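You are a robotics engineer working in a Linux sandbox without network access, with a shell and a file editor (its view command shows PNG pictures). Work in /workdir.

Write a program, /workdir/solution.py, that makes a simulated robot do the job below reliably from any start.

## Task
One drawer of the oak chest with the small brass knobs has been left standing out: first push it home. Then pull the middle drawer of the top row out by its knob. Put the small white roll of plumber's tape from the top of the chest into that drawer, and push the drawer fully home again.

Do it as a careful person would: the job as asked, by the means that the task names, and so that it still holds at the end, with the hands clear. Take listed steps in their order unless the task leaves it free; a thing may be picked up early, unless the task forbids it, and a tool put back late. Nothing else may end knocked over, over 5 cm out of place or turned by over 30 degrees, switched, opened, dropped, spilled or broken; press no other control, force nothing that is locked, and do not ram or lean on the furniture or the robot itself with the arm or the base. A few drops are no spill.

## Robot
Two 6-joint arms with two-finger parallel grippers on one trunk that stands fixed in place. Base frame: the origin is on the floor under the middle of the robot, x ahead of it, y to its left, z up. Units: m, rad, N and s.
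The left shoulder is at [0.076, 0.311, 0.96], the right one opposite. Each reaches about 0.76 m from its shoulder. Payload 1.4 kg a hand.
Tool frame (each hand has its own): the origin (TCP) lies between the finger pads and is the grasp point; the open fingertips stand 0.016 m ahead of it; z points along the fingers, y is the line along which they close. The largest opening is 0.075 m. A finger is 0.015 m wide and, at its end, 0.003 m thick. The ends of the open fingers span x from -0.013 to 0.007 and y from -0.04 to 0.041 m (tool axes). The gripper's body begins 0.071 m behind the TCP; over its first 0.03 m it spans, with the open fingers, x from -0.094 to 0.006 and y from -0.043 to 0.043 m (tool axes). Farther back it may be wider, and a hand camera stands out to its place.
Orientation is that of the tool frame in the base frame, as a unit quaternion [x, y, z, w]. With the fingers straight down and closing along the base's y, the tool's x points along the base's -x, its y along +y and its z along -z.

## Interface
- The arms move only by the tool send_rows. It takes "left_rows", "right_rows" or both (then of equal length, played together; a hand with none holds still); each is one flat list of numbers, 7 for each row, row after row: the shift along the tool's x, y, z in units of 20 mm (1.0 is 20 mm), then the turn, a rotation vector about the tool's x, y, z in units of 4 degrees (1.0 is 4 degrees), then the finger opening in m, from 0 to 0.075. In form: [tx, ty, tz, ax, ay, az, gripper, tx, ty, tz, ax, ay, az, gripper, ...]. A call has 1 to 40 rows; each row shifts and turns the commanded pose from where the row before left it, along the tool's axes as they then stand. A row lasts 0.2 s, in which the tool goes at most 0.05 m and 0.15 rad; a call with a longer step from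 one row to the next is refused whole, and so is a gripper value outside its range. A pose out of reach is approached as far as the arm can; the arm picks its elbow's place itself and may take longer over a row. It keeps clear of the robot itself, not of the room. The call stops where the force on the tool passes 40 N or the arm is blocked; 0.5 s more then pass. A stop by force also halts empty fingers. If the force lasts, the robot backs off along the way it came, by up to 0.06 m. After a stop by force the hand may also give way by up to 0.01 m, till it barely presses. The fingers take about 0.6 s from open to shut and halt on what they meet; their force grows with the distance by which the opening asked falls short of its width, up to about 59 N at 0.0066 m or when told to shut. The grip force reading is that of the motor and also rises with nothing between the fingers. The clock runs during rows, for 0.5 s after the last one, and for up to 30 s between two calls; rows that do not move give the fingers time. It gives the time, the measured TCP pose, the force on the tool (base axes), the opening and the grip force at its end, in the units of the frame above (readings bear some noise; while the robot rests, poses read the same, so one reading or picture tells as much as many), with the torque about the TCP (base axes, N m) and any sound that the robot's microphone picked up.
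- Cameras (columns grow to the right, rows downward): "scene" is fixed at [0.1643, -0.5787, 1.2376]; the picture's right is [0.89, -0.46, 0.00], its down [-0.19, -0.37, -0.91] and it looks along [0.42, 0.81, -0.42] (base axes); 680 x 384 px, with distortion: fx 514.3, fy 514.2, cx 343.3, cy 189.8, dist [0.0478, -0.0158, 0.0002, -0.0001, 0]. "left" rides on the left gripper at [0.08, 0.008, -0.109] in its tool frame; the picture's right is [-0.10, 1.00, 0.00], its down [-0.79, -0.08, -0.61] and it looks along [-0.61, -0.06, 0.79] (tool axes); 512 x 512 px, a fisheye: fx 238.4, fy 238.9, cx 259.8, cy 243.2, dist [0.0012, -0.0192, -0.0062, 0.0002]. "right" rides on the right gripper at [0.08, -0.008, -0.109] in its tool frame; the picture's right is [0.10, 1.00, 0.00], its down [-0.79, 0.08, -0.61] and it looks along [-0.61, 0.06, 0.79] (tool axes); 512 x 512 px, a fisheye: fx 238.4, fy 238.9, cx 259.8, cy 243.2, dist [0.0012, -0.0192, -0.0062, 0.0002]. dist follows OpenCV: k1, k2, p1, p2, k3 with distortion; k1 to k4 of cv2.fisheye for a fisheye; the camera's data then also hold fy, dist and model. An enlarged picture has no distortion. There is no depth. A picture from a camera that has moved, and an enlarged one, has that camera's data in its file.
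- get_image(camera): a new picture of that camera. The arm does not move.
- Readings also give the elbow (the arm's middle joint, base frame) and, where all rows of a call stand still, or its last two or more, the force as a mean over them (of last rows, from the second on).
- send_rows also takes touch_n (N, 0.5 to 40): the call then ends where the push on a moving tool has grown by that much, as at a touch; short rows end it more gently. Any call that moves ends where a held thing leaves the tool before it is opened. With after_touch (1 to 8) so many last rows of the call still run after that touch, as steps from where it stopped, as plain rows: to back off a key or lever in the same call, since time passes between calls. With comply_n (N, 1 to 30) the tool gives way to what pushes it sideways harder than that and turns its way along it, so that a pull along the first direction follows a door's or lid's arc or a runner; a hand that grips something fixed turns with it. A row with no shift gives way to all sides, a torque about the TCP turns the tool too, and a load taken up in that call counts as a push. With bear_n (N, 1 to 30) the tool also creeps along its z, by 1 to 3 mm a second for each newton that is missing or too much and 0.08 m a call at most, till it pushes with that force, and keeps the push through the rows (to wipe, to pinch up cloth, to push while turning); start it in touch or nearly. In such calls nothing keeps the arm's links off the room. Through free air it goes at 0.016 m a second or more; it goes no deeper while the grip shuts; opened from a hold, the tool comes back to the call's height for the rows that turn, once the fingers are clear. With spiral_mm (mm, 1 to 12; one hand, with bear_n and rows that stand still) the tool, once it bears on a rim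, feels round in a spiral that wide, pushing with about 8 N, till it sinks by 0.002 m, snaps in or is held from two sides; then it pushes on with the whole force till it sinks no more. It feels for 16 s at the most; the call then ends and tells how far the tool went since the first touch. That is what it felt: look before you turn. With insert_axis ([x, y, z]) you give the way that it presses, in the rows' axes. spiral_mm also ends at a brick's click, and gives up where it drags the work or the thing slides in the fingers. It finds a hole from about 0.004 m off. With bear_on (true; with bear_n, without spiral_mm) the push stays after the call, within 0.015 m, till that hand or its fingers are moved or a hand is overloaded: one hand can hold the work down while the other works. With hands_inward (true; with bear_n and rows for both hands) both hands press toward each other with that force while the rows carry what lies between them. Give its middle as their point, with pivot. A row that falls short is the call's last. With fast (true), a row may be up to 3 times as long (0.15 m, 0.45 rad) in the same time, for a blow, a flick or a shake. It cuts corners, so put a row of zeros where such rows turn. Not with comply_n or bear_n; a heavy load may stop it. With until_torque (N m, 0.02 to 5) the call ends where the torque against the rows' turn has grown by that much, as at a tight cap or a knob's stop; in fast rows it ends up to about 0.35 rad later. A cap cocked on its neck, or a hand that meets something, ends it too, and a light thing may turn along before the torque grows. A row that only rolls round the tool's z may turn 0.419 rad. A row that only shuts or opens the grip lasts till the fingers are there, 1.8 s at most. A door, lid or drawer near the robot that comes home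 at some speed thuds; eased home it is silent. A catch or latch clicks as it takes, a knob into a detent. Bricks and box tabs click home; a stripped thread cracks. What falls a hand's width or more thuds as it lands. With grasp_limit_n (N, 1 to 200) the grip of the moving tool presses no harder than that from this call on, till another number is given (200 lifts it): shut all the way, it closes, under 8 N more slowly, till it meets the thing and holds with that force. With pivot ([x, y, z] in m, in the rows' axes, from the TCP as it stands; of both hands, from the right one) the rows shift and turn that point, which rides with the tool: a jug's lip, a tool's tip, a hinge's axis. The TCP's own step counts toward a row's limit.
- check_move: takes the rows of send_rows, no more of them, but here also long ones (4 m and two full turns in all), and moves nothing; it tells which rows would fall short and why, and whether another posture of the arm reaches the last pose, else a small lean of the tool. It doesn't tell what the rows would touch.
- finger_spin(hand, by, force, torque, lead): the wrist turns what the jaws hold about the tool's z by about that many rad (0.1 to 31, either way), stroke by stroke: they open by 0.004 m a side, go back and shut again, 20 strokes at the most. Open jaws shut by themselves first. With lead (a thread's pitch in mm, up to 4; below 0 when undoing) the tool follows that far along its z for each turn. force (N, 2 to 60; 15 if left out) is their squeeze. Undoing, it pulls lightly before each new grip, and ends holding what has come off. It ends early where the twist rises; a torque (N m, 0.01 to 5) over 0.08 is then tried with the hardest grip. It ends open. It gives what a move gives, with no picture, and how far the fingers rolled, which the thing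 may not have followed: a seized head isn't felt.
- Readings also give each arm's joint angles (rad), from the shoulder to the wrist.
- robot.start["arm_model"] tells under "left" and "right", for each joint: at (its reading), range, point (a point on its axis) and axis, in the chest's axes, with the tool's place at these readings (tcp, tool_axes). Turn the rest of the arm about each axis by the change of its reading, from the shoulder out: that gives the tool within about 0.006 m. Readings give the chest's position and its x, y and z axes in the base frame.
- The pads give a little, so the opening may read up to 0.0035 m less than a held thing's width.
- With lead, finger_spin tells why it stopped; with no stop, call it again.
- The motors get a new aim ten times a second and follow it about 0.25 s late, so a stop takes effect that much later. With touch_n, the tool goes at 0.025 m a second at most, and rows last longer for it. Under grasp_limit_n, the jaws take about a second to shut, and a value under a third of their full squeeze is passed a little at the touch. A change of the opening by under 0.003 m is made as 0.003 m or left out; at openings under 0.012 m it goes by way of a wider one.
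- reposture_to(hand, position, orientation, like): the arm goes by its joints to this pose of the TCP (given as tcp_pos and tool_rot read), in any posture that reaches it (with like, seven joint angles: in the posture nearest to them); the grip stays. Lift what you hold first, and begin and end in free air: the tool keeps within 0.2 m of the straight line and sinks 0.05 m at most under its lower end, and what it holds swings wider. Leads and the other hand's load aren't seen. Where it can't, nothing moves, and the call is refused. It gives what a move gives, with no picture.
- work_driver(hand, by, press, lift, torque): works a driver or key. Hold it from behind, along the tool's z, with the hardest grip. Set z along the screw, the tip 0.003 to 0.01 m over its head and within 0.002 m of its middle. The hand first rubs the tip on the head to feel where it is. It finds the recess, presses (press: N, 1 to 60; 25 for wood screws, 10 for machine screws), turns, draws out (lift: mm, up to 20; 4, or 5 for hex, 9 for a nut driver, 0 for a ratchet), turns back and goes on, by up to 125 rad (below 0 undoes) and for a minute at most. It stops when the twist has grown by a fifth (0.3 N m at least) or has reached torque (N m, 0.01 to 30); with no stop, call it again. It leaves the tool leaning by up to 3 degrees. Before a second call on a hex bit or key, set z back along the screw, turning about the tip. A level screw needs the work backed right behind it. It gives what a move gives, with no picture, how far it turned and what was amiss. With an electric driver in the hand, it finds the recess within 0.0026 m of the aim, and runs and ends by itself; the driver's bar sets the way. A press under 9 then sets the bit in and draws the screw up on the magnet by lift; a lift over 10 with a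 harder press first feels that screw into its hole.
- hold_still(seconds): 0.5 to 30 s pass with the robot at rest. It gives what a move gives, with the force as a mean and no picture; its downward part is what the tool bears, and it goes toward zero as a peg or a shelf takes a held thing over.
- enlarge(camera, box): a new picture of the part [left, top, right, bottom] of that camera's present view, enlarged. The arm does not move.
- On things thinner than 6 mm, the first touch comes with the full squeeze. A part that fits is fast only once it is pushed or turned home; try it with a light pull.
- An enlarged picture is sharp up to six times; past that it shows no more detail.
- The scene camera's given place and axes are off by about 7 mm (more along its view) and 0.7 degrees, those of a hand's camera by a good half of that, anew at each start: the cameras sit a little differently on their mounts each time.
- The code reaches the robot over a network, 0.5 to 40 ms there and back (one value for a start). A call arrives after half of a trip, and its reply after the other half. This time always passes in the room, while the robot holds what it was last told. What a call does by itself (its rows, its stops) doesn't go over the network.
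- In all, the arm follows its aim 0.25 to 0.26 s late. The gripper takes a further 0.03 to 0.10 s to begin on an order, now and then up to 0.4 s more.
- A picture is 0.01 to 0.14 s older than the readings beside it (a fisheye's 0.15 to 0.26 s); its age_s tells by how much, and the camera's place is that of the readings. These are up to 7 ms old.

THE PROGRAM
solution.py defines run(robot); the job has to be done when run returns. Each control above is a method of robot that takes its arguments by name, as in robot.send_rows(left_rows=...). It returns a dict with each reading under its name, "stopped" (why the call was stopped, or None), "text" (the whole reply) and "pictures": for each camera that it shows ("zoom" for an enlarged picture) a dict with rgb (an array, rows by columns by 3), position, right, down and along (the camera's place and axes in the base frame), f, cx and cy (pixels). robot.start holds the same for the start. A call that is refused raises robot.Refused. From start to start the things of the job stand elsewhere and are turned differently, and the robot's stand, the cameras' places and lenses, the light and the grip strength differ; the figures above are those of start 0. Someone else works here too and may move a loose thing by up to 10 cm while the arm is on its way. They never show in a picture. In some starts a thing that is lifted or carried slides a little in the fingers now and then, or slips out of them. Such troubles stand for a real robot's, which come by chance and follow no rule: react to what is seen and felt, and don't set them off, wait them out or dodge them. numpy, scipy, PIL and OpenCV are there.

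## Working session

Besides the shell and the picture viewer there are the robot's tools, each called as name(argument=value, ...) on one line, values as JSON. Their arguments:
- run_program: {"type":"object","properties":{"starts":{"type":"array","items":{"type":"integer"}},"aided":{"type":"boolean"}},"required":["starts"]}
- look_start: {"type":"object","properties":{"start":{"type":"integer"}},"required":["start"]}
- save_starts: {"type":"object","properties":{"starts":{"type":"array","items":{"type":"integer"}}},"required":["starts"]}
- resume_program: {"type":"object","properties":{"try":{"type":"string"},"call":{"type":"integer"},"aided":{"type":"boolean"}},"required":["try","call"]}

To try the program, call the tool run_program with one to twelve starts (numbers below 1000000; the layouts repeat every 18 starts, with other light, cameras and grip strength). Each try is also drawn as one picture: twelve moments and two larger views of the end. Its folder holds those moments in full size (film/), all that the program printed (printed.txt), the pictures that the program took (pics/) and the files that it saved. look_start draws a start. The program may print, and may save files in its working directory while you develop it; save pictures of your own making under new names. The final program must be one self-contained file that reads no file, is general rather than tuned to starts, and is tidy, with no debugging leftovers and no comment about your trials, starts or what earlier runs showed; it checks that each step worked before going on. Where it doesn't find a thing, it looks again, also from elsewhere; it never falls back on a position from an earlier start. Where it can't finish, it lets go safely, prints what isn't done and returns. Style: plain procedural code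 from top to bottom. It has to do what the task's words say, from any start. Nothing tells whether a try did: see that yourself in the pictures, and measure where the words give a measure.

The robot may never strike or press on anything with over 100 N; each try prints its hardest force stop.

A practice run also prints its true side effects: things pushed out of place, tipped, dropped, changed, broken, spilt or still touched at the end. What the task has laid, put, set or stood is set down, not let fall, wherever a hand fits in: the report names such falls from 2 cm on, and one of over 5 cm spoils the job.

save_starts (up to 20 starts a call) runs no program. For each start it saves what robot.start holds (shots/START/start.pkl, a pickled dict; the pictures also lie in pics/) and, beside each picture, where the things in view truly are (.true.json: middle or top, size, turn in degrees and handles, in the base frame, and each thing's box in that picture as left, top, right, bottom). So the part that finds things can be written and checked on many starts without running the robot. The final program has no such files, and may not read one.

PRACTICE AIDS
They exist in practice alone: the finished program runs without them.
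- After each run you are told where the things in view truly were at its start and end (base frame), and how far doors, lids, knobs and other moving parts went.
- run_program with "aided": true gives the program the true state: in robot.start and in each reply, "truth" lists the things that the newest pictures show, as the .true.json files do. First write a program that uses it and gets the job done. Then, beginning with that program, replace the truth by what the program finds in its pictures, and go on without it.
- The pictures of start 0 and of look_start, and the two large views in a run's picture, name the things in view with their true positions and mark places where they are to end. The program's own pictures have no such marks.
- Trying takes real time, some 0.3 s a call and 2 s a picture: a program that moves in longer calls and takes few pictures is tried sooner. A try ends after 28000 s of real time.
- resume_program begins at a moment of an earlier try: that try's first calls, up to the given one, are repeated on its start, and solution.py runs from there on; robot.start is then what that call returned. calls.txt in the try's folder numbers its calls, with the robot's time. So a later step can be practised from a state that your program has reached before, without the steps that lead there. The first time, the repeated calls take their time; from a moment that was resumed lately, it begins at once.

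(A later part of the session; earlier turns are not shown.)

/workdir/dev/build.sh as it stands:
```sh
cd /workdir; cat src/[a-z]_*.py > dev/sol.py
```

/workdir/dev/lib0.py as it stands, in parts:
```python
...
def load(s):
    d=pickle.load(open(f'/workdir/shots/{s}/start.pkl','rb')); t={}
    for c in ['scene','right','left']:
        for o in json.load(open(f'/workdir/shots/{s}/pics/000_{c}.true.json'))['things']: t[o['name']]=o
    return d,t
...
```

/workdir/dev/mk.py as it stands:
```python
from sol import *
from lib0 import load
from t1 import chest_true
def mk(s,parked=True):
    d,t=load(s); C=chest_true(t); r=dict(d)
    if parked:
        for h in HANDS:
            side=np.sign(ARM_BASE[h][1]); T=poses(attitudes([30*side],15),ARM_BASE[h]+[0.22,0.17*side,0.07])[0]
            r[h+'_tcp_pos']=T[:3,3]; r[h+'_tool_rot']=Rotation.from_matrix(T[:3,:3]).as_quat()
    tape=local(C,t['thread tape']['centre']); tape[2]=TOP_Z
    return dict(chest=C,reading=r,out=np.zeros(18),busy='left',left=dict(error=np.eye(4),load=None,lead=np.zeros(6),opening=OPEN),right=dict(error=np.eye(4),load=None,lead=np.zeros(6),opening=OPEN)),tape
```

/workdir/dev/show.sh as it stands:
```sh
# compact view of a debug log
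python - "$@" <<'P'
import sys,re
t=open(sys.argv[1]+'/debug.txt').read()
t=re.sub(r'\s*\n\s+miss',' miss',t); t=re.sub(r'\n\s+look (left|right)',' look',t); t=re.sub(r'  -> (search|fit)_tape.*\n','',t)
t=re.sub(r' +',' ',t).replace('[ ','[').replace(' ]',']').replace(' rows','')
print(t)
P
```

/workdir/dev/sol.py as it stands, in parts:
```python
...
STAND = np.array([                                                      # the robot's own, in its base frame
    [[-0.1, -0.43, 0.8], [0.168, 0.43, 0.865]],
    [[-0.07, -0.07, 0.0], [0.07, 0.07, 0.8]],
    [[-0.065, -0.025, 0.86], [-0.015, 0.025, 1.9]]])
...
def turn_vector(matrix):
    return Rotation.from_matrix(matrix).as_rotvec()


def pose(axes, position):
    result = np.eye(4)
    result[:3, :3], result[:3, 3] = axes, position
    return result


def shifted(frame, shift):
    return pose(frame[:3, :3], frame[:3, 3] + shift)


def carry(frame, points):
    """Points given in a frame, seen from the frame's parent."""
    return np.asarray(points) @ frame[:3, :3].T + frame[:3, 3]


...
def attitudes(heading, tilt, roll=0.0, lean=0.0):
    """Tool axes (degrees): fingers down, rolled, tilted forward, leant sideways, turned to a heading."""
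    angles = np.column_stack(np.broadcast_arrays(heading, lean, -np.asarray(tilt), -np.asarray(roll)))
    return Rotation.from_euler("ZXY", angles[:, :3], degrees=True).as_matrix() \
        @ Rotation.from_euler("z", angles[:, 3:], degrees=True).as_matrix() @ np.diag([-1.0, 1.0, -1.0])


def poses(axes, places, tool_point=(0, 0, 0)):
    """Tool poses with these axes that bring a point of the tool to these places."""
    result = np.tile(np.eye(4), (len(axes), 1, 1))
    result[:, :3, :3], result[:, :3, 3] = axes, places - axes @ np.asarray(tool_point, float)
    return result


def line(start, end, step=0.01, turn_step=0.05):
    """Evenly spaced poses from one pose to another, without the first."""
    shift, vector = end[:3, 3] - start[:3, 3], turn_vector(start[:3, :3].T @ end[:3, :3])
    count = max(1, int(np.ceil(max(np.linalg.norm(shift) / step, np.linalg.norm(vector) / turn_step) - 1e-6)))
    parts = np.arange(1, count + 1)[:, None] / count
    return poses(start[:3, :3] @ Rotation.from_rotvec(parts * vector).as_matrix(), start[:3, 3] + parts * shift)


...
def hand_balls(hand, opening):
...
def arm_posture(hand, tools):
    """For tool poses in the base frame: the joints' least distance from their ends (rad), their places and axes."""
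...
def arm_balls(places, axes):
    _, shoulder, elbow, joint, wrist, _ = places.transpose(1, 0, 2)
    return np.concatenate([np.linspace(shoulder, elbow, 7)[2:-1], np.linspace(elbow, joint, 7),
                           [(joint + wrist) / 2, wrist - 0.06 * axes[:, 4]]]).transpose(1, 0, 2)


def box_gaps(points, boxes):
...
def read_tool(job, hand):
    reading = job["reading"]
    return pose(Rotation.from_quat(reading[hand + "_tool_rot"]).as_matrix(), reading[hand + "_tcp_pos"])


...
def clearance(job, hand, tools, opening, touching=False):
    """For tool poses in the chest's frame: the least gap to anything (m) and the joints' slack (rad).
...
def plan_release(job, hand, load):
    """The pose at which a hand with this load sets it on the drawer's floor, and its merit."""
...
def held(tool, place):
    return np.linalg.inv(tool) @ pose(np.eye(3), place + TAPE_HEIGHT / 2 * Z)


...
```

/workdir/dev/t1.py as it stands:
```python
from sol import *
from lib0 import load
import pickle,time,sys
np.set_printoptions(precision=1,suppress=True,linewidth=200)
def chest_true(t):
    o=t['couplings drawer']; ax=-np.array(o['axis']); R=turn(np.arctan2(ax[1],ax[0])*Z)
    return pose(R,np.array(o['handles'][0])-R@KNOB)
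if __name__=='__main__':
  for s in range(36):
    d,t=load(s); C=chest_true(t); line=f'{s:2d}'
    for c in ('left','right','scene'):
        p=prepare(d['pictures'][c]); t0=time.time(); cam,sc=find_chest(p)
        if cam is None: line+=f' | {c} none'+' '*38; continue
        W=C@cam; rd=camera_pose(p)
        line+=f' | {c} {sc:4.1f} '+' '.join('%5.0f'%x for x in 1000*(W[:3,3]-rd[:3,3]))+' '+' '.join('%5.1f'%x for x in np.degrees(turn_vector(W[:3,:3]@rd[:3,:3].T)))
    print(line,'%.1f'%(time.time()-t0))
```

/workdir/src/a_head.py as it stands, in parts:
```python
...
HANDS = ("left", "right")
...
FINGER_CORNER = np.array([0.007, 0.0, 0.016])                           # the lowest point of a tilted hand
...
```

```bash
cd /workdir && sh dev/show.sh runs/011_start11 | cut -c1-200 | sed -n '/put_tape_away/,/push_home 1/p'
```

```text
== put_tape_away 
 #37 get_image elb -0.0 cou 0.1875 TAPE [90.5 79. 866.] tilt 0 look labels 16 used [-0.3 0.1 0. -0. -0.1 0.]
 -> find_tape [88. 80. 860.]
 -> plan_grasp None None
== drag_nearer [88. 80. 860.]
 -> plan_drag right <[73.8 77.5 870.] h-49 t64 r60> [-38. -180. 0.]
== travel right <[4.9 65.3 960.] h-49 t64 r60>
 #38 69.4 r 12 <[3.6 60.5 955.1] h-49 t63 r59> w75.0 F[-3.9 -2.6 -0.4] miss [-1.3 -4.8 -4.9 -0.5 0.7 -0.3] slack 0.41
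 #39 70.5 r 1 <[5.2 65.4 959.7] h-49 t64 r61> w75.0 F[-5.8 -3.2 0.4] miss [0.3 0. -0.3 0.4 -0.3 -0.2] slack 0.41
 #40 get_image elb -0.0 cou 0.1875 TAPE [90.5 79. 866.] tilt 0 look labels 1 used [-0.7 -1. 0.6 0. -0.1 -0.]
 #41 enlarge elb -0.0 cou 0.1875 TAPE [90.5 79. 866.] tilt 0
 -> sight_tape [91.1 80.3 860.3]
 #42 73.4 r 8 <[70.6 77.7 934.4] h-48 t65 r61> w75.0 F[-9.6 -3.6 0.5] miss [3.6 1.7 4.1 0.4 -0.8 -0.3] slack 0.09
 #43 74.5 r 1 <[66.4 75.5 917.6] h-49 t63 r59> w75.0 F[7.7 5. -2.] miss [-0.7 -0.5 -12.7 -0.5 0.7 0.] slack 0.12
 #44 75.9 r 2 <[67.3 75.9 931.9] h-49 t64 r60> w75.0 F[-0.9 -0.9 -2.] miss [0.3 -0.2 1.6 0. -0. 0.] slack 0.11
 #45 get_image elb -0.0 cou 0.1875 TAPE [90.5 79. 866.] tilt 0 look labels 1 used [-0.9 -0.2 -1.1 0.2 0.1 -0.1]
 #46 enlarge elb -0.0 cou 0.1875 TAPE [90.5 79. 866.] tilt 0
 -> sight_tape [93.2 76.6 859.9]
 #47 78.1 r 3 <[66.5 76. 935.1] h-49 t64 r61> w0.0 F[7.9 4.8 -1.1] 
 #48 80.1 r 5 <[79.3 75.3 894.5] h-48 t64 r61> w0.0 F[-8. -3.1 0.9] miss [0.3 1.2 4.6 0.3 -0.4 0.3] slack 0.06
 #49 81.2 r 1 <[79.9 73. 890.1] h-48 t64 r60> w0.0 F[-0.2 -0.5 1.8] miss [0.9 -1.1 0.2 -0.1 -0. 0.1] slack 0.06
 #50 83.0 r 4 <[79.7 75.6 875.] h-48 t64 r60> w0.0 F[-0.3 0. 2.7] miss [0.7 1.5 5. 0.1 -0.2 0.2] slack 0.07
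 #51 84.2 r 1 <[82.3 74.1 875.8] h-48 t66 r62> w0.0 F[7.6 4.8 -0.1] miss [3.2 -0. 5.8 0.9 -1.6 -0.] slack 0.09
 #52 85.5 r 2 <[80.1 75.2 874.3] h-49 t65 r61> w0.0 F[-3.7 -1.6 2.6] miss [1.1 1.1 4.4 0.7 -0.7 -0.1] slack 0.09
 #53 86.7 r 1 <[80.2 73.1 874.] h-49 t64 r61> w0.0 F[-12.6 -7.3 2.4] miss [1.1 -1. 4.1 0.4 -0.3 -0.1] slack 0.08
 #54 92.3 r 23 <[40.8 -104.3 876.1] h-48 t64 r60> w0.0 F[8.9 2. -1.3] miss [-0.2 1.6 6.1 -0.3 -0.3 0.3] slack 0.53
 #55 94.5 r 6 <[36.7 -106.3 917.] h-50 t61 r57> w0.0 F[-0.8 0.9 -2.2] miss [-4.1 -2.1 -19. -0.9 3.4 -0.] slack 0.49
 #56 95.8 r 2 <[40.7 -104.3 935.7] h-47 t64 r60> w0.0 F[4.1 0.6 -0.9] miss [-0.1 -0. -0.4 -0.4 0.4 0.1] slack 0.49
 #57 get_image elb -0.0 cou 0.1875 TAPE [51.5 -87. 866.] tilt 0 look labels 2 used [-0.4 1.5 -0.8 0. 0.1 0.1]
 -> find_tape [49. -85. 860.]
 -> plan_release <[-59.7 -24.4 761.8] h80 t36 r-10> 0.5601
 -> plan_grasp right <[41.4 -86.3 876.6] h10 t50 r0>
== take_tape right <[41.4 -86.3 876.6] h10 t50 r0> [49. -85. 860.]
== travel right <[-27.6 -98.5 936.6] h10 t50 r0>
 #58 100.7 r 12 <[-31.2 -97.6 931.6] h10 t49 r-0> w74.7 F[5.9 1.3 -0.3] miss [-3.7 0.9 -5. -0.4 0.8 0.4] slack 0.46
 #59 101.8 r 1 <[-27.4 -100. 936.3] h10 t50 r-0> w74.7 F[-0.9 0.7 -2.7] miss [0.2 -1.5 -0.4 -0.3 -0.1 -0.] slack 0.45
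 #60 get_image elb -0.0 cou 0.1875 TAPE [51.5 -87. 866.] tilt 0 look labels 2 used [-1.9 2.4 0.3 0.2 0.2 0.1]
 #61 enlarge elb -0.0 cou 0.1875 TAPE [51.5 -87. 866.] tilt 0
 -> sight_tape [51.7 -87.3 859.]
 #62 104.7 r 8 <[36.7 -94.6 910.3] h10 t51 r-1> w74.7 F[-7.2 -1.4 -0.6] miss [2.5 -4.2 4.6 -0.5 -0.7 -0.3] slack 0.23
 #63 105.8 r 1 <[31.3 -91.2 900.7] h10 t49 r-0> w74.7 F[-7.4 -2.2 -0.6] miss [-2.9 -0.8 -5. -0.1 0.8 -0.1] slack 0.24
 #64 107.0 r 1 <[36.5 -90. 906.3] h10 t50 r-0> w74.7 F[-7.9 -2.2 -0.6] miss [2.3 0.4 0.6 -0.2 -0.3 0.1] slack 0.22
 #65 get_image elb -0.0 cou 0.1875 TAPE [51.5 -87. 866.] tilt 0 look labels 1 UNUSED [0. 0. 0. 0. 0. 0.]
 #66 enlarge elb -0.0 cou 0.1875 TAPE [51.5 -87. 866.] tilt 0
 -> sight_tape [52.9 -87.3 858.7]
 #67 108.8 r 3 <[46.8 -90.3 893.5] h10 t50 r-0> w74.7 F[-11.8 -2.6 -0.2] miss [1.5 -1.7 -1.8 -0.2 0.1 -0.1] slack 0.17
 #68 110.0 r 1 <[45.5 -87.6 890.3] h10 t50 r0> w74.7 F[6.3 1.4 -0.2] miss [0.2 1. -5. -0. 0.4 -0.] slack 0.18
 #69 111.1 r 1 <[45.6 -89.6 892.7] h10 t50 r0> w74.7 F[7.8 1.5 -0.8] miss [0.3 -1. -2.6 0.1 0.2 0.3] slack 0.18
 #70 112.3 r 1 <[44.7 -88.2 897.6] h10 t50 r0> w74.7 F[-1.3 0.1 -1.9] miss [-0.5 0.4 2.3 0.1 0.2 0.] slack 0.18
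 #71 114.1 r 4 <[45.1 -90. 878.] h10 t50 r-0> w74.7 F[-1.6 -0.4 1.1] miss [-0.2 -1.3 2.7 -0.2 -0. -0.2] slack 0.21
 #72 115.2 r 1 <[45.2 -87.3 876.5] h10 t50 r0> w74.7 F[0.2 0.4 1.7] miss [-0.1 1.4 1.2 0.2 -0.3 0.2] slack 0.21
 #73 118.0 r 3 <[46.3 -88.2 873.5] h10 t51 r-0> w51.0 F[2.6 1.4 1.6] 
 #74 119.8 r 4 <[45.7 -89. 910.1] h10 t50 r0> w51.0 F[-6.2 -1.3 -0.8] miss [0.5 -0.3 -0.3 -0. 0.4 -0.3] slack 0.14
 -> take_tape True
== set_into_drawer right
 -> plan_release <[-60.1 -23.3 759.9] h70 t36 r-10> 0.5103
== travel right <[-60.1 -23.3 918.9] h70 t36 r-10> 0.0800
 #75 123.3 r 10 <[-63.3 -22.3 922.3] h70 t37 r-9> w51.0 F[-6.5 -2.4 -0.9] miss [-3.2 1. 3.3 0.8 0.5 -0.1] slack 0.21
 #76 124.5 r 1 <[-61.2 -24.3 913.9] h70 t36 r-10> w51.0 F[-12.9 -4.9 -2.3] miss [-1.1 -1. -5. -0.2 0.5 -0.] slack 0.21
 #77 125.7 r 1 <[-59.9 -22.4 922.4] h70 t36 r-10> w51.0 F[-3.5 -1.2 -3.4] miss [0.2 0.9 3.4 0.2 -0.1 0.2] slack 0.20
 #78 get_image elb -0.0 cou 0.1875 TAPE [-60.5 -18. 913.] tilt 18 look labels 0 UNUSED [0. 0. 0. 0. 0. 0.]
 #79 127.2 r 1 <[-59.2 -22.8 920.9] h70 t36 r-10> w51.0 F[-2. -1.1 -1.3] miss [0.9 0.5 1.9 0.1 -0.2 -0.3] slack 0.20
 #80 129.0 r 4 <[-61.5 -24.8 877.8] h70 t36 r-10> w51.0 F[0.8 0.6 0.6] miss [-1.4 -1.6 -3.4 -0.1 0.4 0.1] slack 0.28
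 #81 130.1 r 1 <[-60.4 -22.5 883.7] h70 t36 r-10> w51.0 F[-0.4 -0.6 -0.3] miss [-0.3 0.7 2.5 0.1 0.2 -0.1] slack 0.27
 #82 132.1 r 5 <[-60.2 -25.3 839.] h70 t36 r-10> w51.0 F[0.9 0.1 0.8] miss [-0.1 -2. -4.4 -0.3 0.1 -0.3] slack 0.33
 #83 133.3 r 1 <[-60.3 -22.3 842.4] h70 t36 r-10> w51.0 F[-2. -0.5 -1.7] miss [-0.2 1. -1. 0.1 0.1 0.2] slack 0.33
 #84 135.0 r 4 <[-60.2 -25.1 805.2] h70 t36 r-10> w51.0 F[0.4 0.9 1.8] miss [-0.1 -1.8 -0.5 -0.1 0.2 -0.3] slack 0.36
 #85 136.8 r 4 <[-60.3 -22.1 768.7] h70 t36 r-10> w51.0 F[-1.4 -1. 1.6] miss [-0.1 1.2 0.8 0.2 0.1 0.3] slack 0.37
 #86 139.3 r 5 <[-57.6 -22.8 758.6] h70 t37 r-10> w51.0 F[-0.7 -0.7 2.7] miss [2.5 0.5 6.6 0.3 -0.6 -0.2] slack 0.38
== let_go right 0.0600 0.1604
 #87 141.0 r 3 <[-57.6 -22.8 758.6] h70 t37 r-11> w60.0 F[0. -1.1 3.8] 
 #88 142.6 r 3 <[-59.6 -23.7 781.7] h70 t36 r-10> w60.0 F[0. -0.4 -1.8] miss [-2. -0.9 -9. -0.3 0.9 -0.] slack 0.37
 #89 144.4 r 4 <[-58.1 -22. 821.4] h70 t37 r-11> w60.0 F[-0.2 0.1 -2.3] miss [-0.5 0.8 -1.3 -0. -0. 0.2] slack 0.35
 #90 145.9 r 3 <[-56.5 -24.4 854.8] h69 t37 r-11> w60.0 F[-1. 0.7 -2.5] miss [1.1 -1.6 -0. 0.2 -0.1 -0.3] slack 0.32
 #91 147.5 r 3 <[-57.2 -22.3 889.9] h70 t37 r-11> w60.0 F[0.3 -0.9 -2.3] miss [0.4 0.5 3. 0.1 -0.3 0.3] slack 0.27
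 #92 149.1 r 3 <[-56.3 -23.2 920.6] h69 t37 r-11> w60.0 F[-4.2 -1.1 -0.9] miss [1.3 -0.4 1.7 0.1 -0.5 -0.1] slack 0.21
 #93 get_image elb -0.0 cou 0.1875 TAPE [-56.5 -19. 742.] tilt 0 look labels 1 used [-1.2 0.6 -0.7 -0.3 -0.3 0.1]
 -> find_tape [-50.8 -21. 736.]
== push_home 1
```

```bash
cd /workdir && cat > dev/probe2.py <<'EOF'

def run(robot):
    import re
    job=dict(reading=robot.start)
    def row(a,b):
        s=np.linalg.inv(a)@b; return [*s[:3,3]/0.02,*np.degrees(turn_vector(s[:3,:3]))/4,0.03]
    for h,y,he,ti,le,z in [('right',-0.1,0,60,0,0.768),('right',-0.1,20,55,0,0.768),('right',-0.1,0,45,0,0.768),('right',-0.1,0,70,0,0.785),('left',-0.1,0,60,0,0.768),('left',-0.1,-20,45,0,0.768),('left',-0.1,-20,50,-30,0.768),('left',-0.1,-20,50,-45,0.768),
                         ('left',-0.1,-160,0,0,0.768),('left',-0.1,-170,0,0,0.768),('left',-0.1,-170,5,0,0.768),('left',-0.1,-170,0,-15,0.768),('left',-0.1,-170,0,-30,0.768),('left',-0.1,-170,10,15,0.768),('left',-0.1,-90,30,0,0.768),('right',-0.1,90,30,0,0.768),('right',-0.1,45,40,0,0.805),('left',-0.1,-45,30,0,0.805),('left',-0.1,0,20,0,0.805)]:
        T0=read_tool(job,h); T=pose(attitudes([he],ti,lean=le)[0],[0.37,y,z]); P=[T0,*line(T0,shifted(T,0.2*Z),1,0.9),T]; n0=len(P)
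        if h=='left': 
            pass
        P+=[shifted(T,-0.004*k*X) for k in range(1,41-n0+1)]
        rows=[float(v) for a,b in zip(P[:-1],P[1:]) for v in row(a,b)]
        if h=='left' and job['reading']['right_tcp_pos'][1]>-0.3:
            job['reading']=robot.send_rows(right_rows=[0,-1.8,0,0,0,0,0.075]*10)
        t=robot.check_move(**{h+'_rows':rows})['text']
        m=re.search(r'rows? (\d+)',t); o=''
        if m:
            t_=P[int(m.group(1))]; b=hand_balls(h,0.03); Q=carry(t_,b[:,:3]); g=box_gaps(Q,STAND)-b[:,3]; i=g.argmin(); sl,pl,ax=arm_posture(h,t_[None]); A=arm_balls(pl,ax)[0]; ga=box_gaps(A,STAND)-0.036
            o=f'x {t_[0,3]:.3f} hand {1000*g[i]:.0f} {b[i].round(3)} at {Q[i].round(3)} arm {1000*ga.min():.0f} #{ga.argmin()} slack {sl[0]:.2f}'
        print(h,he,ti,le,o,'|',t[:200].replace('\n',' '))
EOF
sh dev/build.sh; cat dev/sol.py dev/probe2.py > solution.py
```

```text
(no output)
```

run_program(starts=[0], aided=true)

```text
start 0: the program ran to its end; ended at 3 s after 20 calls; force stops 0; side effects: none; picture: runs/012_start0/film.png
truly, at the start (base frame, m): elbows drawer middle [0.639, 0.167, 0.765], slid to 0.12 (shut 0.0, open 0.2); couplings drawer middle [0.759, -0.05, 0.765], slid to 0.0 (shut 0.0, open 0.2); thread tape middle [0.692, -0.04, 0.866], turned -38.0 degrees
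truly, at the end (base frame, m): elbows drawer middle [0.639, 0.167, 0.765], slid to 0.12 (shut 0.0, open 0.2); couplings drawer middle [0.759, -0.05, 0.765], slid to 0.0 (shut 0.0, open 0.2); thread tape middle [0.692, -0.04, 0.866], turned -38.0 degrees
truly, parts that move: elbows drawer slides from 0 (shut) to 200 (open) mm: 120 at the start, 120 to 120 on the way, 120 at the end; couplings drawer slides from 0 (shut) to 200 (open) mm: 0 at the start, 0 to 0 on the way, 0 at the end
reaches the last pose from here; it
left -170 0 -15 x 0.312 hand 172 [-0.006 -0.017  0.014  0.002] at [0.294 0.179 0.985] arm 144 #0 slack -0.03 | left hand would fall short: row 2, 3, 4, 5, 6, 7, 8, 9, 10, 33, 34, 35, 36, 37, 38, 39, 40 (row 2: joint 4 at its end (1 is at the shoulder); short by 0.021 m and 0.105 rad; no clear posture reaches t
left -170 0 -30 x 0.283 hand 165 [ 0.005 -0.017  0.014  0.002] at [0.266 0.319 1.001] arm 147 #0 slack -0.05 | left hand would fall short: row 1, 2, 3, 4, 5, 6, 7, 8, 9, 10, 11, 12, 13, 14, 15, 16, 17, 18, 19, 20, 21, 22, 23, 24, 25, 26, 27, 28, 29, 30, 31, 32, 33, 34, 35, 36, 37, 38, 39, 40 (row 1: joint 4 at
left -170 10 15 x 0.370 hand 112 [-0.085 -0.034 -0.079  0.011] at [ 0.291 -0.056  0.849] arm 114 #0 slack -0.02 | left hand would fall short: row 5, 34, 35, 36, 37, 38, 39, 40 (row 5: joint 6 at its end (1 is at the shoulder); short by 0.189 m and 0.017 rad; no clear posture reaches the last pose from here; it do
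left -90 30 0 x 0.222 hand 9 [-0.003 -0.034 -0.079  0.011] at [ 0.188 -0.063  0.838] arm 76 #11 slack 0.56 | left hand would fall short: row 40 (row 40: the arm would meet the robot's body; short by 0.005 m and 0.0 rad; no clear posture reaches the last pose from here; it does with the tool turned by [0.0, 0
right 90 30 0 x 0.226 hand 13 [-0.003  0.034 -0.079  0.011] at [ 0.192 -0.137  0.838] arm 78 #11 slack 0.39 | right hand would fall short: row 39, 40 (row 39: the arm would meet the robot's body; short by 0.003 m and 0.0 rad; no clear posture reaches the last pose from here; it does with the tool turned by [-
right 45 40 0 x 0.270 hand -8 [ 0.085 -0.008 -0.118  0.016] at [ 0.176 -0.205  0.841] arm 92 #11 slack 0.29 | right hand would fall short: row 28, 29, 30, 31, 32, 33, 34, 35, 36, 37, 38, 39, 40 (row 28: the arm would meet the robot's body; short by 0.006 m and 0.0 rad; no clear posture reaches the last pose f
left -45 30 0 x 0.258 hand -14 [ 0.085  0.008 -0.118  0.016] at [ 0.17  -0.001  0.865] arm 112 #11 slack 0.55 | left hand would fall short: row 31, 32, 33, 34, 35, 36, 37, 38, 39, 40 (row 31: the arm would meet the robot's body; short by 0.005 m and 0.0 rad; no clear posture reaches the last pose from here; it 
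left 0 20 0 x 0.370 hand 220 [ 0.085  0.008 -0.118  0.016] at [ 0.25  -0.092  1.087] arm 106 #0 slack -0.32 | left hand would fall short: row 1, 2 (row 1: joint 4 at its end (1 is at the shoulder); short by 0.057 m and 0.035 rad; another posture of the arm reaches the last pose)
```

```bash
cd /workdir && sed 's/[0-9]\+, \([0-9]\+, \)\{3,\}/&/; s/left hand would fall short//; s/right hand would fall short//; s/no clear.*//' runs/012_start0/printed.txt | cut -c1-290 | head -14; python - <<'EOF'
import pickle
d=pickle.load(open('/workdir/shots/1/start.pkl','rb')); print(d['arm_model']['left']['range'])
EOF
```

```text
right 0 60 0 x 0.294 hand -7 [-0.044  0.    -0.153  0.03 ] at [ 0.183 -0.1    0.883] arm 16 #11 slack 0.30 | : row 22, 23, 24, 25, 26, 27, 28, 29, 30, 31, 32, 33, 34, 35, 36, 37, 38, 39, 40 (row 22: the arm would meet the robot's body; short by 0.004 m and 0.0 rad; 
right 20 55 0 x 0.286 hand -3 [ 0.046 -0.006 -0.122  0.005] at [ 0.17  -0.148  0.8  ] arm 22 #11 slack 0.15 | : row 24, 25, 26, 27, 28, 29, 30, 31, 32, 33, 34, 35, 36, 37, 38, 39, 40 (row 24: the arm would meet the robot's body; short by 0.007 m and 0.0 rad; 
right 0 45 0 x 0.318 hand -5 [ 0.085 -0.008 -0.118  0.016] at [ 0.174 -0.108  0.791] arm 61 #11 slack 0.47 | : row 15, 16, 17, 18, 19, 20, 21, 22, 23, 24, 25, 26, 27, 28, 29, 30, 31, 32, 33, 34, 35, 36, 37, 38, 39, 40 (row 15: the arm would meet the robot's body; short by 0.003 m a
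right 0 70 0 x 0.314 hand -8 [-0.044  0.    -0.153  0.03 ] at [ 0.185 -0.1    0.879] arm 4 #11 slack 0.26 | : row 17, 18, 19, 20, 21, 22, 23, 24, 25, 26, 27, 28, 29, 30, 31, 32, 33, 34, 35, 36, 37, 38, 39, 40 (row 17: the arm would meet the robot's body; short by 0.005 m and 0.0 r
left 0 60 0 x 0.294 hand -7 [-0.044  0.    -0.153  0.03 ] at [ 0.183 -0.1    0.883] arm 17 #12 slack 0.26 | : row 22, 23, 24, 25, 26, 27, 28, 29, 30, 31, 32, 33, 34, 35, 36, 37, 38, 39, 40 (row 22: the arm would meet the robot's body; short by 0.004 m and 0.0 rad; 
left -20 45 0 x 0.310 hand -3 [ 0.085  0.008 -0.118  0.016] at [ 0.178 -0.043  0.791] arm 61 #11 slack 0.56 | : row 17, 18, 19, 20, 21, 22, 23, 24, 25, 26, 27, 28, 29, 30, 31, 32, 33, 34, 35, 36, 37, 38, 39, 40 (row 17: the arm would meet the robot's body; short by 0.004 m and 0.0 ra
left -20 50 -30 x 0.282 hand 1 [ 0.057  0.007 -0.121  0.005] at [ 0.168 -0.034  0.794] arm 20 #11 slack 0.60 | : row 25, 26, 27, 28, 29, 30, 31, 32, 33, 34, 35, 36, 37, 38, 39, 40 (row 25: the arm would meet the robot's body; short by 0.005 m and 0.0 rad; 
left -20 50 -45 x 0.274 hand 1 [ 0.046  0.006 -0.122  0.005] at [ 0.171 -0.026  0.794] arm 0 #11 slack 0.38 | : row 27, 28, 29, 30, 31, 32, 33, 34, 35, 36, 37, 38, 39, 40 (row 27: the arm would meet the robot's body; short by 0.006 m and 0.0 rad; 
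left -160 0 0 x 0.370 hand 191 [-0.086 -0.024 -0.062  0.009] at [ 0.281 -0.107  1.03 ] arm 100 #0 slack -0.28 | : row 4, 5, 30, 31, 32, 33, 34, 35, 36, 37, 38, 39, 40 (row 4: joint 4 at its end (1 is at the shoulder); short by 0.08 m and 0.367 rad; 
left -170 0 0 x 0.370 hand 191 [-0.086 -0.024 -0.062  0.009] at [ 0.281 -0.091  1.03 ] arm 100 #0 slack -0.28 | : row 4, 32, 33, 34, 35, 36, 37, 38, 39, 40 (row 4: joint 4 at its end (1 is at the shoulder); short by 0.07 m and 0.349 rad; 
left -170 5 0 x 0.370 hand 200 [-0.086 -0.024 -0.062  0.009] at [ 0.287 -0.09   1.037] arm 100 #0 slack -0.32 | : row 4, 5, 34, 35, 36, 37, 38, 39, 40 (row 4: joint 4 at its end (1 is at the shoulder); short by 0.097 m and 0.506 rad; 
left -170 0 -15 x 0.312 hand 172 [-0.006 -0.017  0.014  0.002] at [0.294 0.179 0.985] arm 144 #0 slack -0.03 | : row 2, 3, 4, 5, 6, 7, 8, 9, 10, 33, 34, 35, 36, 37, 38, 39, 40 (row 2: joint 4 at its end (1 is at the shoulder); short by 0.021 m and 0.105 rad; 
left -170 0 -30 x 0.283 hand 165 [ 0.005 -0.017  0.014  0.002] at [0.266 0.319 1.001] arm 147 #0 slack -0.05 | : row 1, 2, 3, 4, 5, 6, 7, 8, 9, 10, 11, 12, 13, 14, 15, 16, 17, 18, 19, 20, 21, 22, 23, 24, 25, 26, 27, 28, 29, 30, 31, 32, 33, 34, 35, 36, 37, 38, 39, 40 (row 1: joint 4 at
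left -170 10 15 x 0.370 hand 112 [-0.085 -0.034 -0.079  0.011] at [ 0.291 -0.056  0.849] arm 114 #0 slack -0.02 | : row 5, 34, 35, 36, 37, 38, 39, 40 (row 5: joint 6 at its end (1 is at the shoulder); short by 0.189 m and 0.017 rad; 
[[-2.58309, 3.01942], [-1.53589, 2.05949], [0.0, 0.0], [0.03491, 3.05433], [-1.53589, 1.53589], [0.03491, 3.10669], [-2.05949, 2.05949]]
```

```bash
cd /workdir/dev && cat > t19.py <<'EOF'
from mk import *
import sys
np.set_printoptions(precision=3,suppress=True,linewidth=250)
def desc(T):
    z=T[:3,2]; return 'h%.0f t%.0f yz%.0f'%(np.degrees(np.arctan2(-T[0,1],T[1,1])),np.degrees(np.arccos(-z[2])),np.degrees(np.arcsin(T[2,1])))
for s in range(18):
    job,tape=mk(s); print(s,job['chest'][:2,3],'%.0f'%np.degrees(turn_vector(job['chest'][:3,:3])[2]),tape[:2])
job,tape=mk(1)
for out in (0.12,0.13,0.14,0.15,0.16,0.17):
    job['out'][1]=out
    for tilt in (16,28,40):
        T=poses(attitudes([0],tilt),tape+0.001*Z,FINGER_CORNER)[0]; ld=held(T,tape); o=''
        for h in HANDS:
            R,m=plan_release(job,h,ld); j=dict(job,**{h:dict(job[h],load=ld)})
            o+=f' | {h[0]} {desc(R)} depth {(R@ld)[0,3]+out:.3f} m {m:.2f} '+str((1000*clearance(j,h,np.array([shifted(R,z*Z) for z in (0,.025,.05,.08,.12)]),0.06)[0]).round())
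        print(out,tilt,o)
EOF
python t19.py
```

```text
0 [ 0.655 -0.05 ] 0 [0.037 0.01 ]
1 [ 0.455 -0.1  ] 0 [0.103 0.165]
2 [ 0.605 -0.05 ] 0 [0.117 0.019]
3 [0.534 0.103] -45 [ 0.178 -0.074]
4 [ 0.605 -0.05 ] 0 [ 0.116 -0.07 ]
5 [ 0.555 -0.05 ] 0 [0.066 0.157]
6 [ 0.555 -0.05 ] 0 [ 0.211 -0.037]
7 [0.498 0.428] 45 [ 0.182 -0.075]
8 [ 0.605 -0.05 ] 0 [ 0.103 -0.03 ]
9 [ 0.555 -0.05 ] 0 [0.039 0.151]
10 [ 0.505 -0.05 ] 0 [ 0.166 -0.078]
11 [ 0.655 -0.05 ] 0 [0.09  0.079]
12 [0.605 0.   ] 0 [0.11  0.131]
13 [ 0.605 -0.05 ] 0 [ 0.148 -0.078]
14 [ 0.605 -0.05 ] 0 [0.051 0.123]
15 [0.605 0.   ] 0 [0.035 0.1  ]
16 [0.605 0.   ] 0 [0.102 0.132]
17 [ 0.555 -0.05 ] 0 [0.056 0.154]
0.12 16  | l h-0 t40 yz0 depth 0.090 m 0.09 [ 5.  5. 22. 12. 20.] | r h-0 t40 yz0 depth 0.090 m 0.09 [ 5.  5. 22. 12. 20.]
0.12 28  | l h-0 t40 yz0 depth 0.090 m 0.06 [ 3.  4. 21. 11. 14.] | r h-0 t40 yz0 depth 0.090 m 0.06 [ 3.  4. 21. 11. 14.]
0.12 40  | l h-0 t40 yz0 depth 0.090 m 0.06 [ 3.  3. 20. 14. 10.] | r h-0 t40 yz0 depth 0.090 m 0.06 [ 3.  3. 20. 14. 10.]
0.13 16  | l h-0 t40 yz0 depth 0.098 m 0.10 [ 5. 13. 24. 14. 22.] | r h-0 t40 yz0 depth 0.098 m 0.10 [ 5. 13. 24. 14. 22.]
0.13 28  | l h10 t41 yz10 depth 0.090 m 0.06 [ 4.  4. 20. 21. 23.] | r h-10 t41 yz-10 depth 0.090 m 0.06 [ 4.  4. 20. 21. 23.]
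0.13 40  | l h10 t41 yz10 depth 0.090 m 0.06 [ 3.  4. 20. 21. 21.] | r h-10 t41 yz-10 depth 0.090 m 0.06 [ 3.  4. 20. 21. 21.]
0.14 16  | l h-10 t36 yz10 depth 0.098 m 0.14 [ 6. 13. 25. 23. 28.] | r h10 t36 yz-10 depth 0.098 m 0.14 [ 6. 13. 19. 23. 28.]
0.14 28  | l h-10 t35 yz0 depth 0.090 m 0.07 [ 3.  4. 21. 31. 31.] | r h-10 t35 yz0 depth 0.090 m 0.07 [ 3.  4. 17. 21. 31.]
0.14 40  | l h-10 t35 yz0 depth 0.090 m 0.07 [ 3.  4. 17. 21. 30.] | r h-10 t35 yz0 depth 0.090 m 0.07 [ 3.  4. 17. 21. 30.]
0.15 16  | l h-0 t31 yz10 depth 0.098 m 0.20 [ 7. 12. 19. 25. 35.] | r h-0 t31 yz-10 depth 0.098 m 0.20 [ 7. 12. 19. 25. 35.]
0.15 28  | l h-80 t31 yz10 depth 0.114 m 0.16 [ 6.  7.  7.  9. 13.] | r h80 t31 yz-10 depth 0.114 m 0.16 [ 6.  7.  7.  9. 13.]
0.15 40  | l h-10 t31 yz10 depth 0.098 m 0.20 [ 7. 14. 31. 34. 33.] | r h10 t31 yz-10 depth 0.098 m 0.20 [ 7. 13. 18. 24. 33.]
0.16 16  | l h-100 t22 yz10 depth 0.114 m 0.36 [10. 10. 11. 17. 22.] | r h100 t22 yz-10 depth 0.114 m 0.36 [10. 10. 11. 17. 22.]
0.16 28  | l h-100 t22 yz10 depth 0.114 m 0.36 [11. 10. 11. 17. 22.] | r h100 t22 yz-10 depth 0.114 m 0.36 [11. 10. 11. 17. 22.]
0.16 40  | l h-0 t25 yz0 depth 0.098 m 0.33 [10. 15. 33. 41. 43.] | r h-0 t25 yz0 depth 0.098 m 0.33 [10. 15. 33. 41. 43.]
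0.17 16  | l h-90 t18 yz10 depth 0.122 m 0.57 [15. 15. 15. 20. 23.] | r h90 t18 yz-10 depth 0.122 m 0.57 [15. 15. 15. 20. 23.]
0.17 28  | l h-90 t27 yz10 depth 0.122 m 0.55 [14. 14. 14. 20. 23.] | r h90 t27 yz-10 depth 0.122 m 0.55 [15. 14. 14. 20. 23.]
0.17 40  | l h-90 t36 yz10 depth 0.122 m 0.51 [14. 13. 13. 18. 23.] | r h90 t36 yz-10 depth 0.122 m 0.51 [14. 13. 13. 18. 23.]
```

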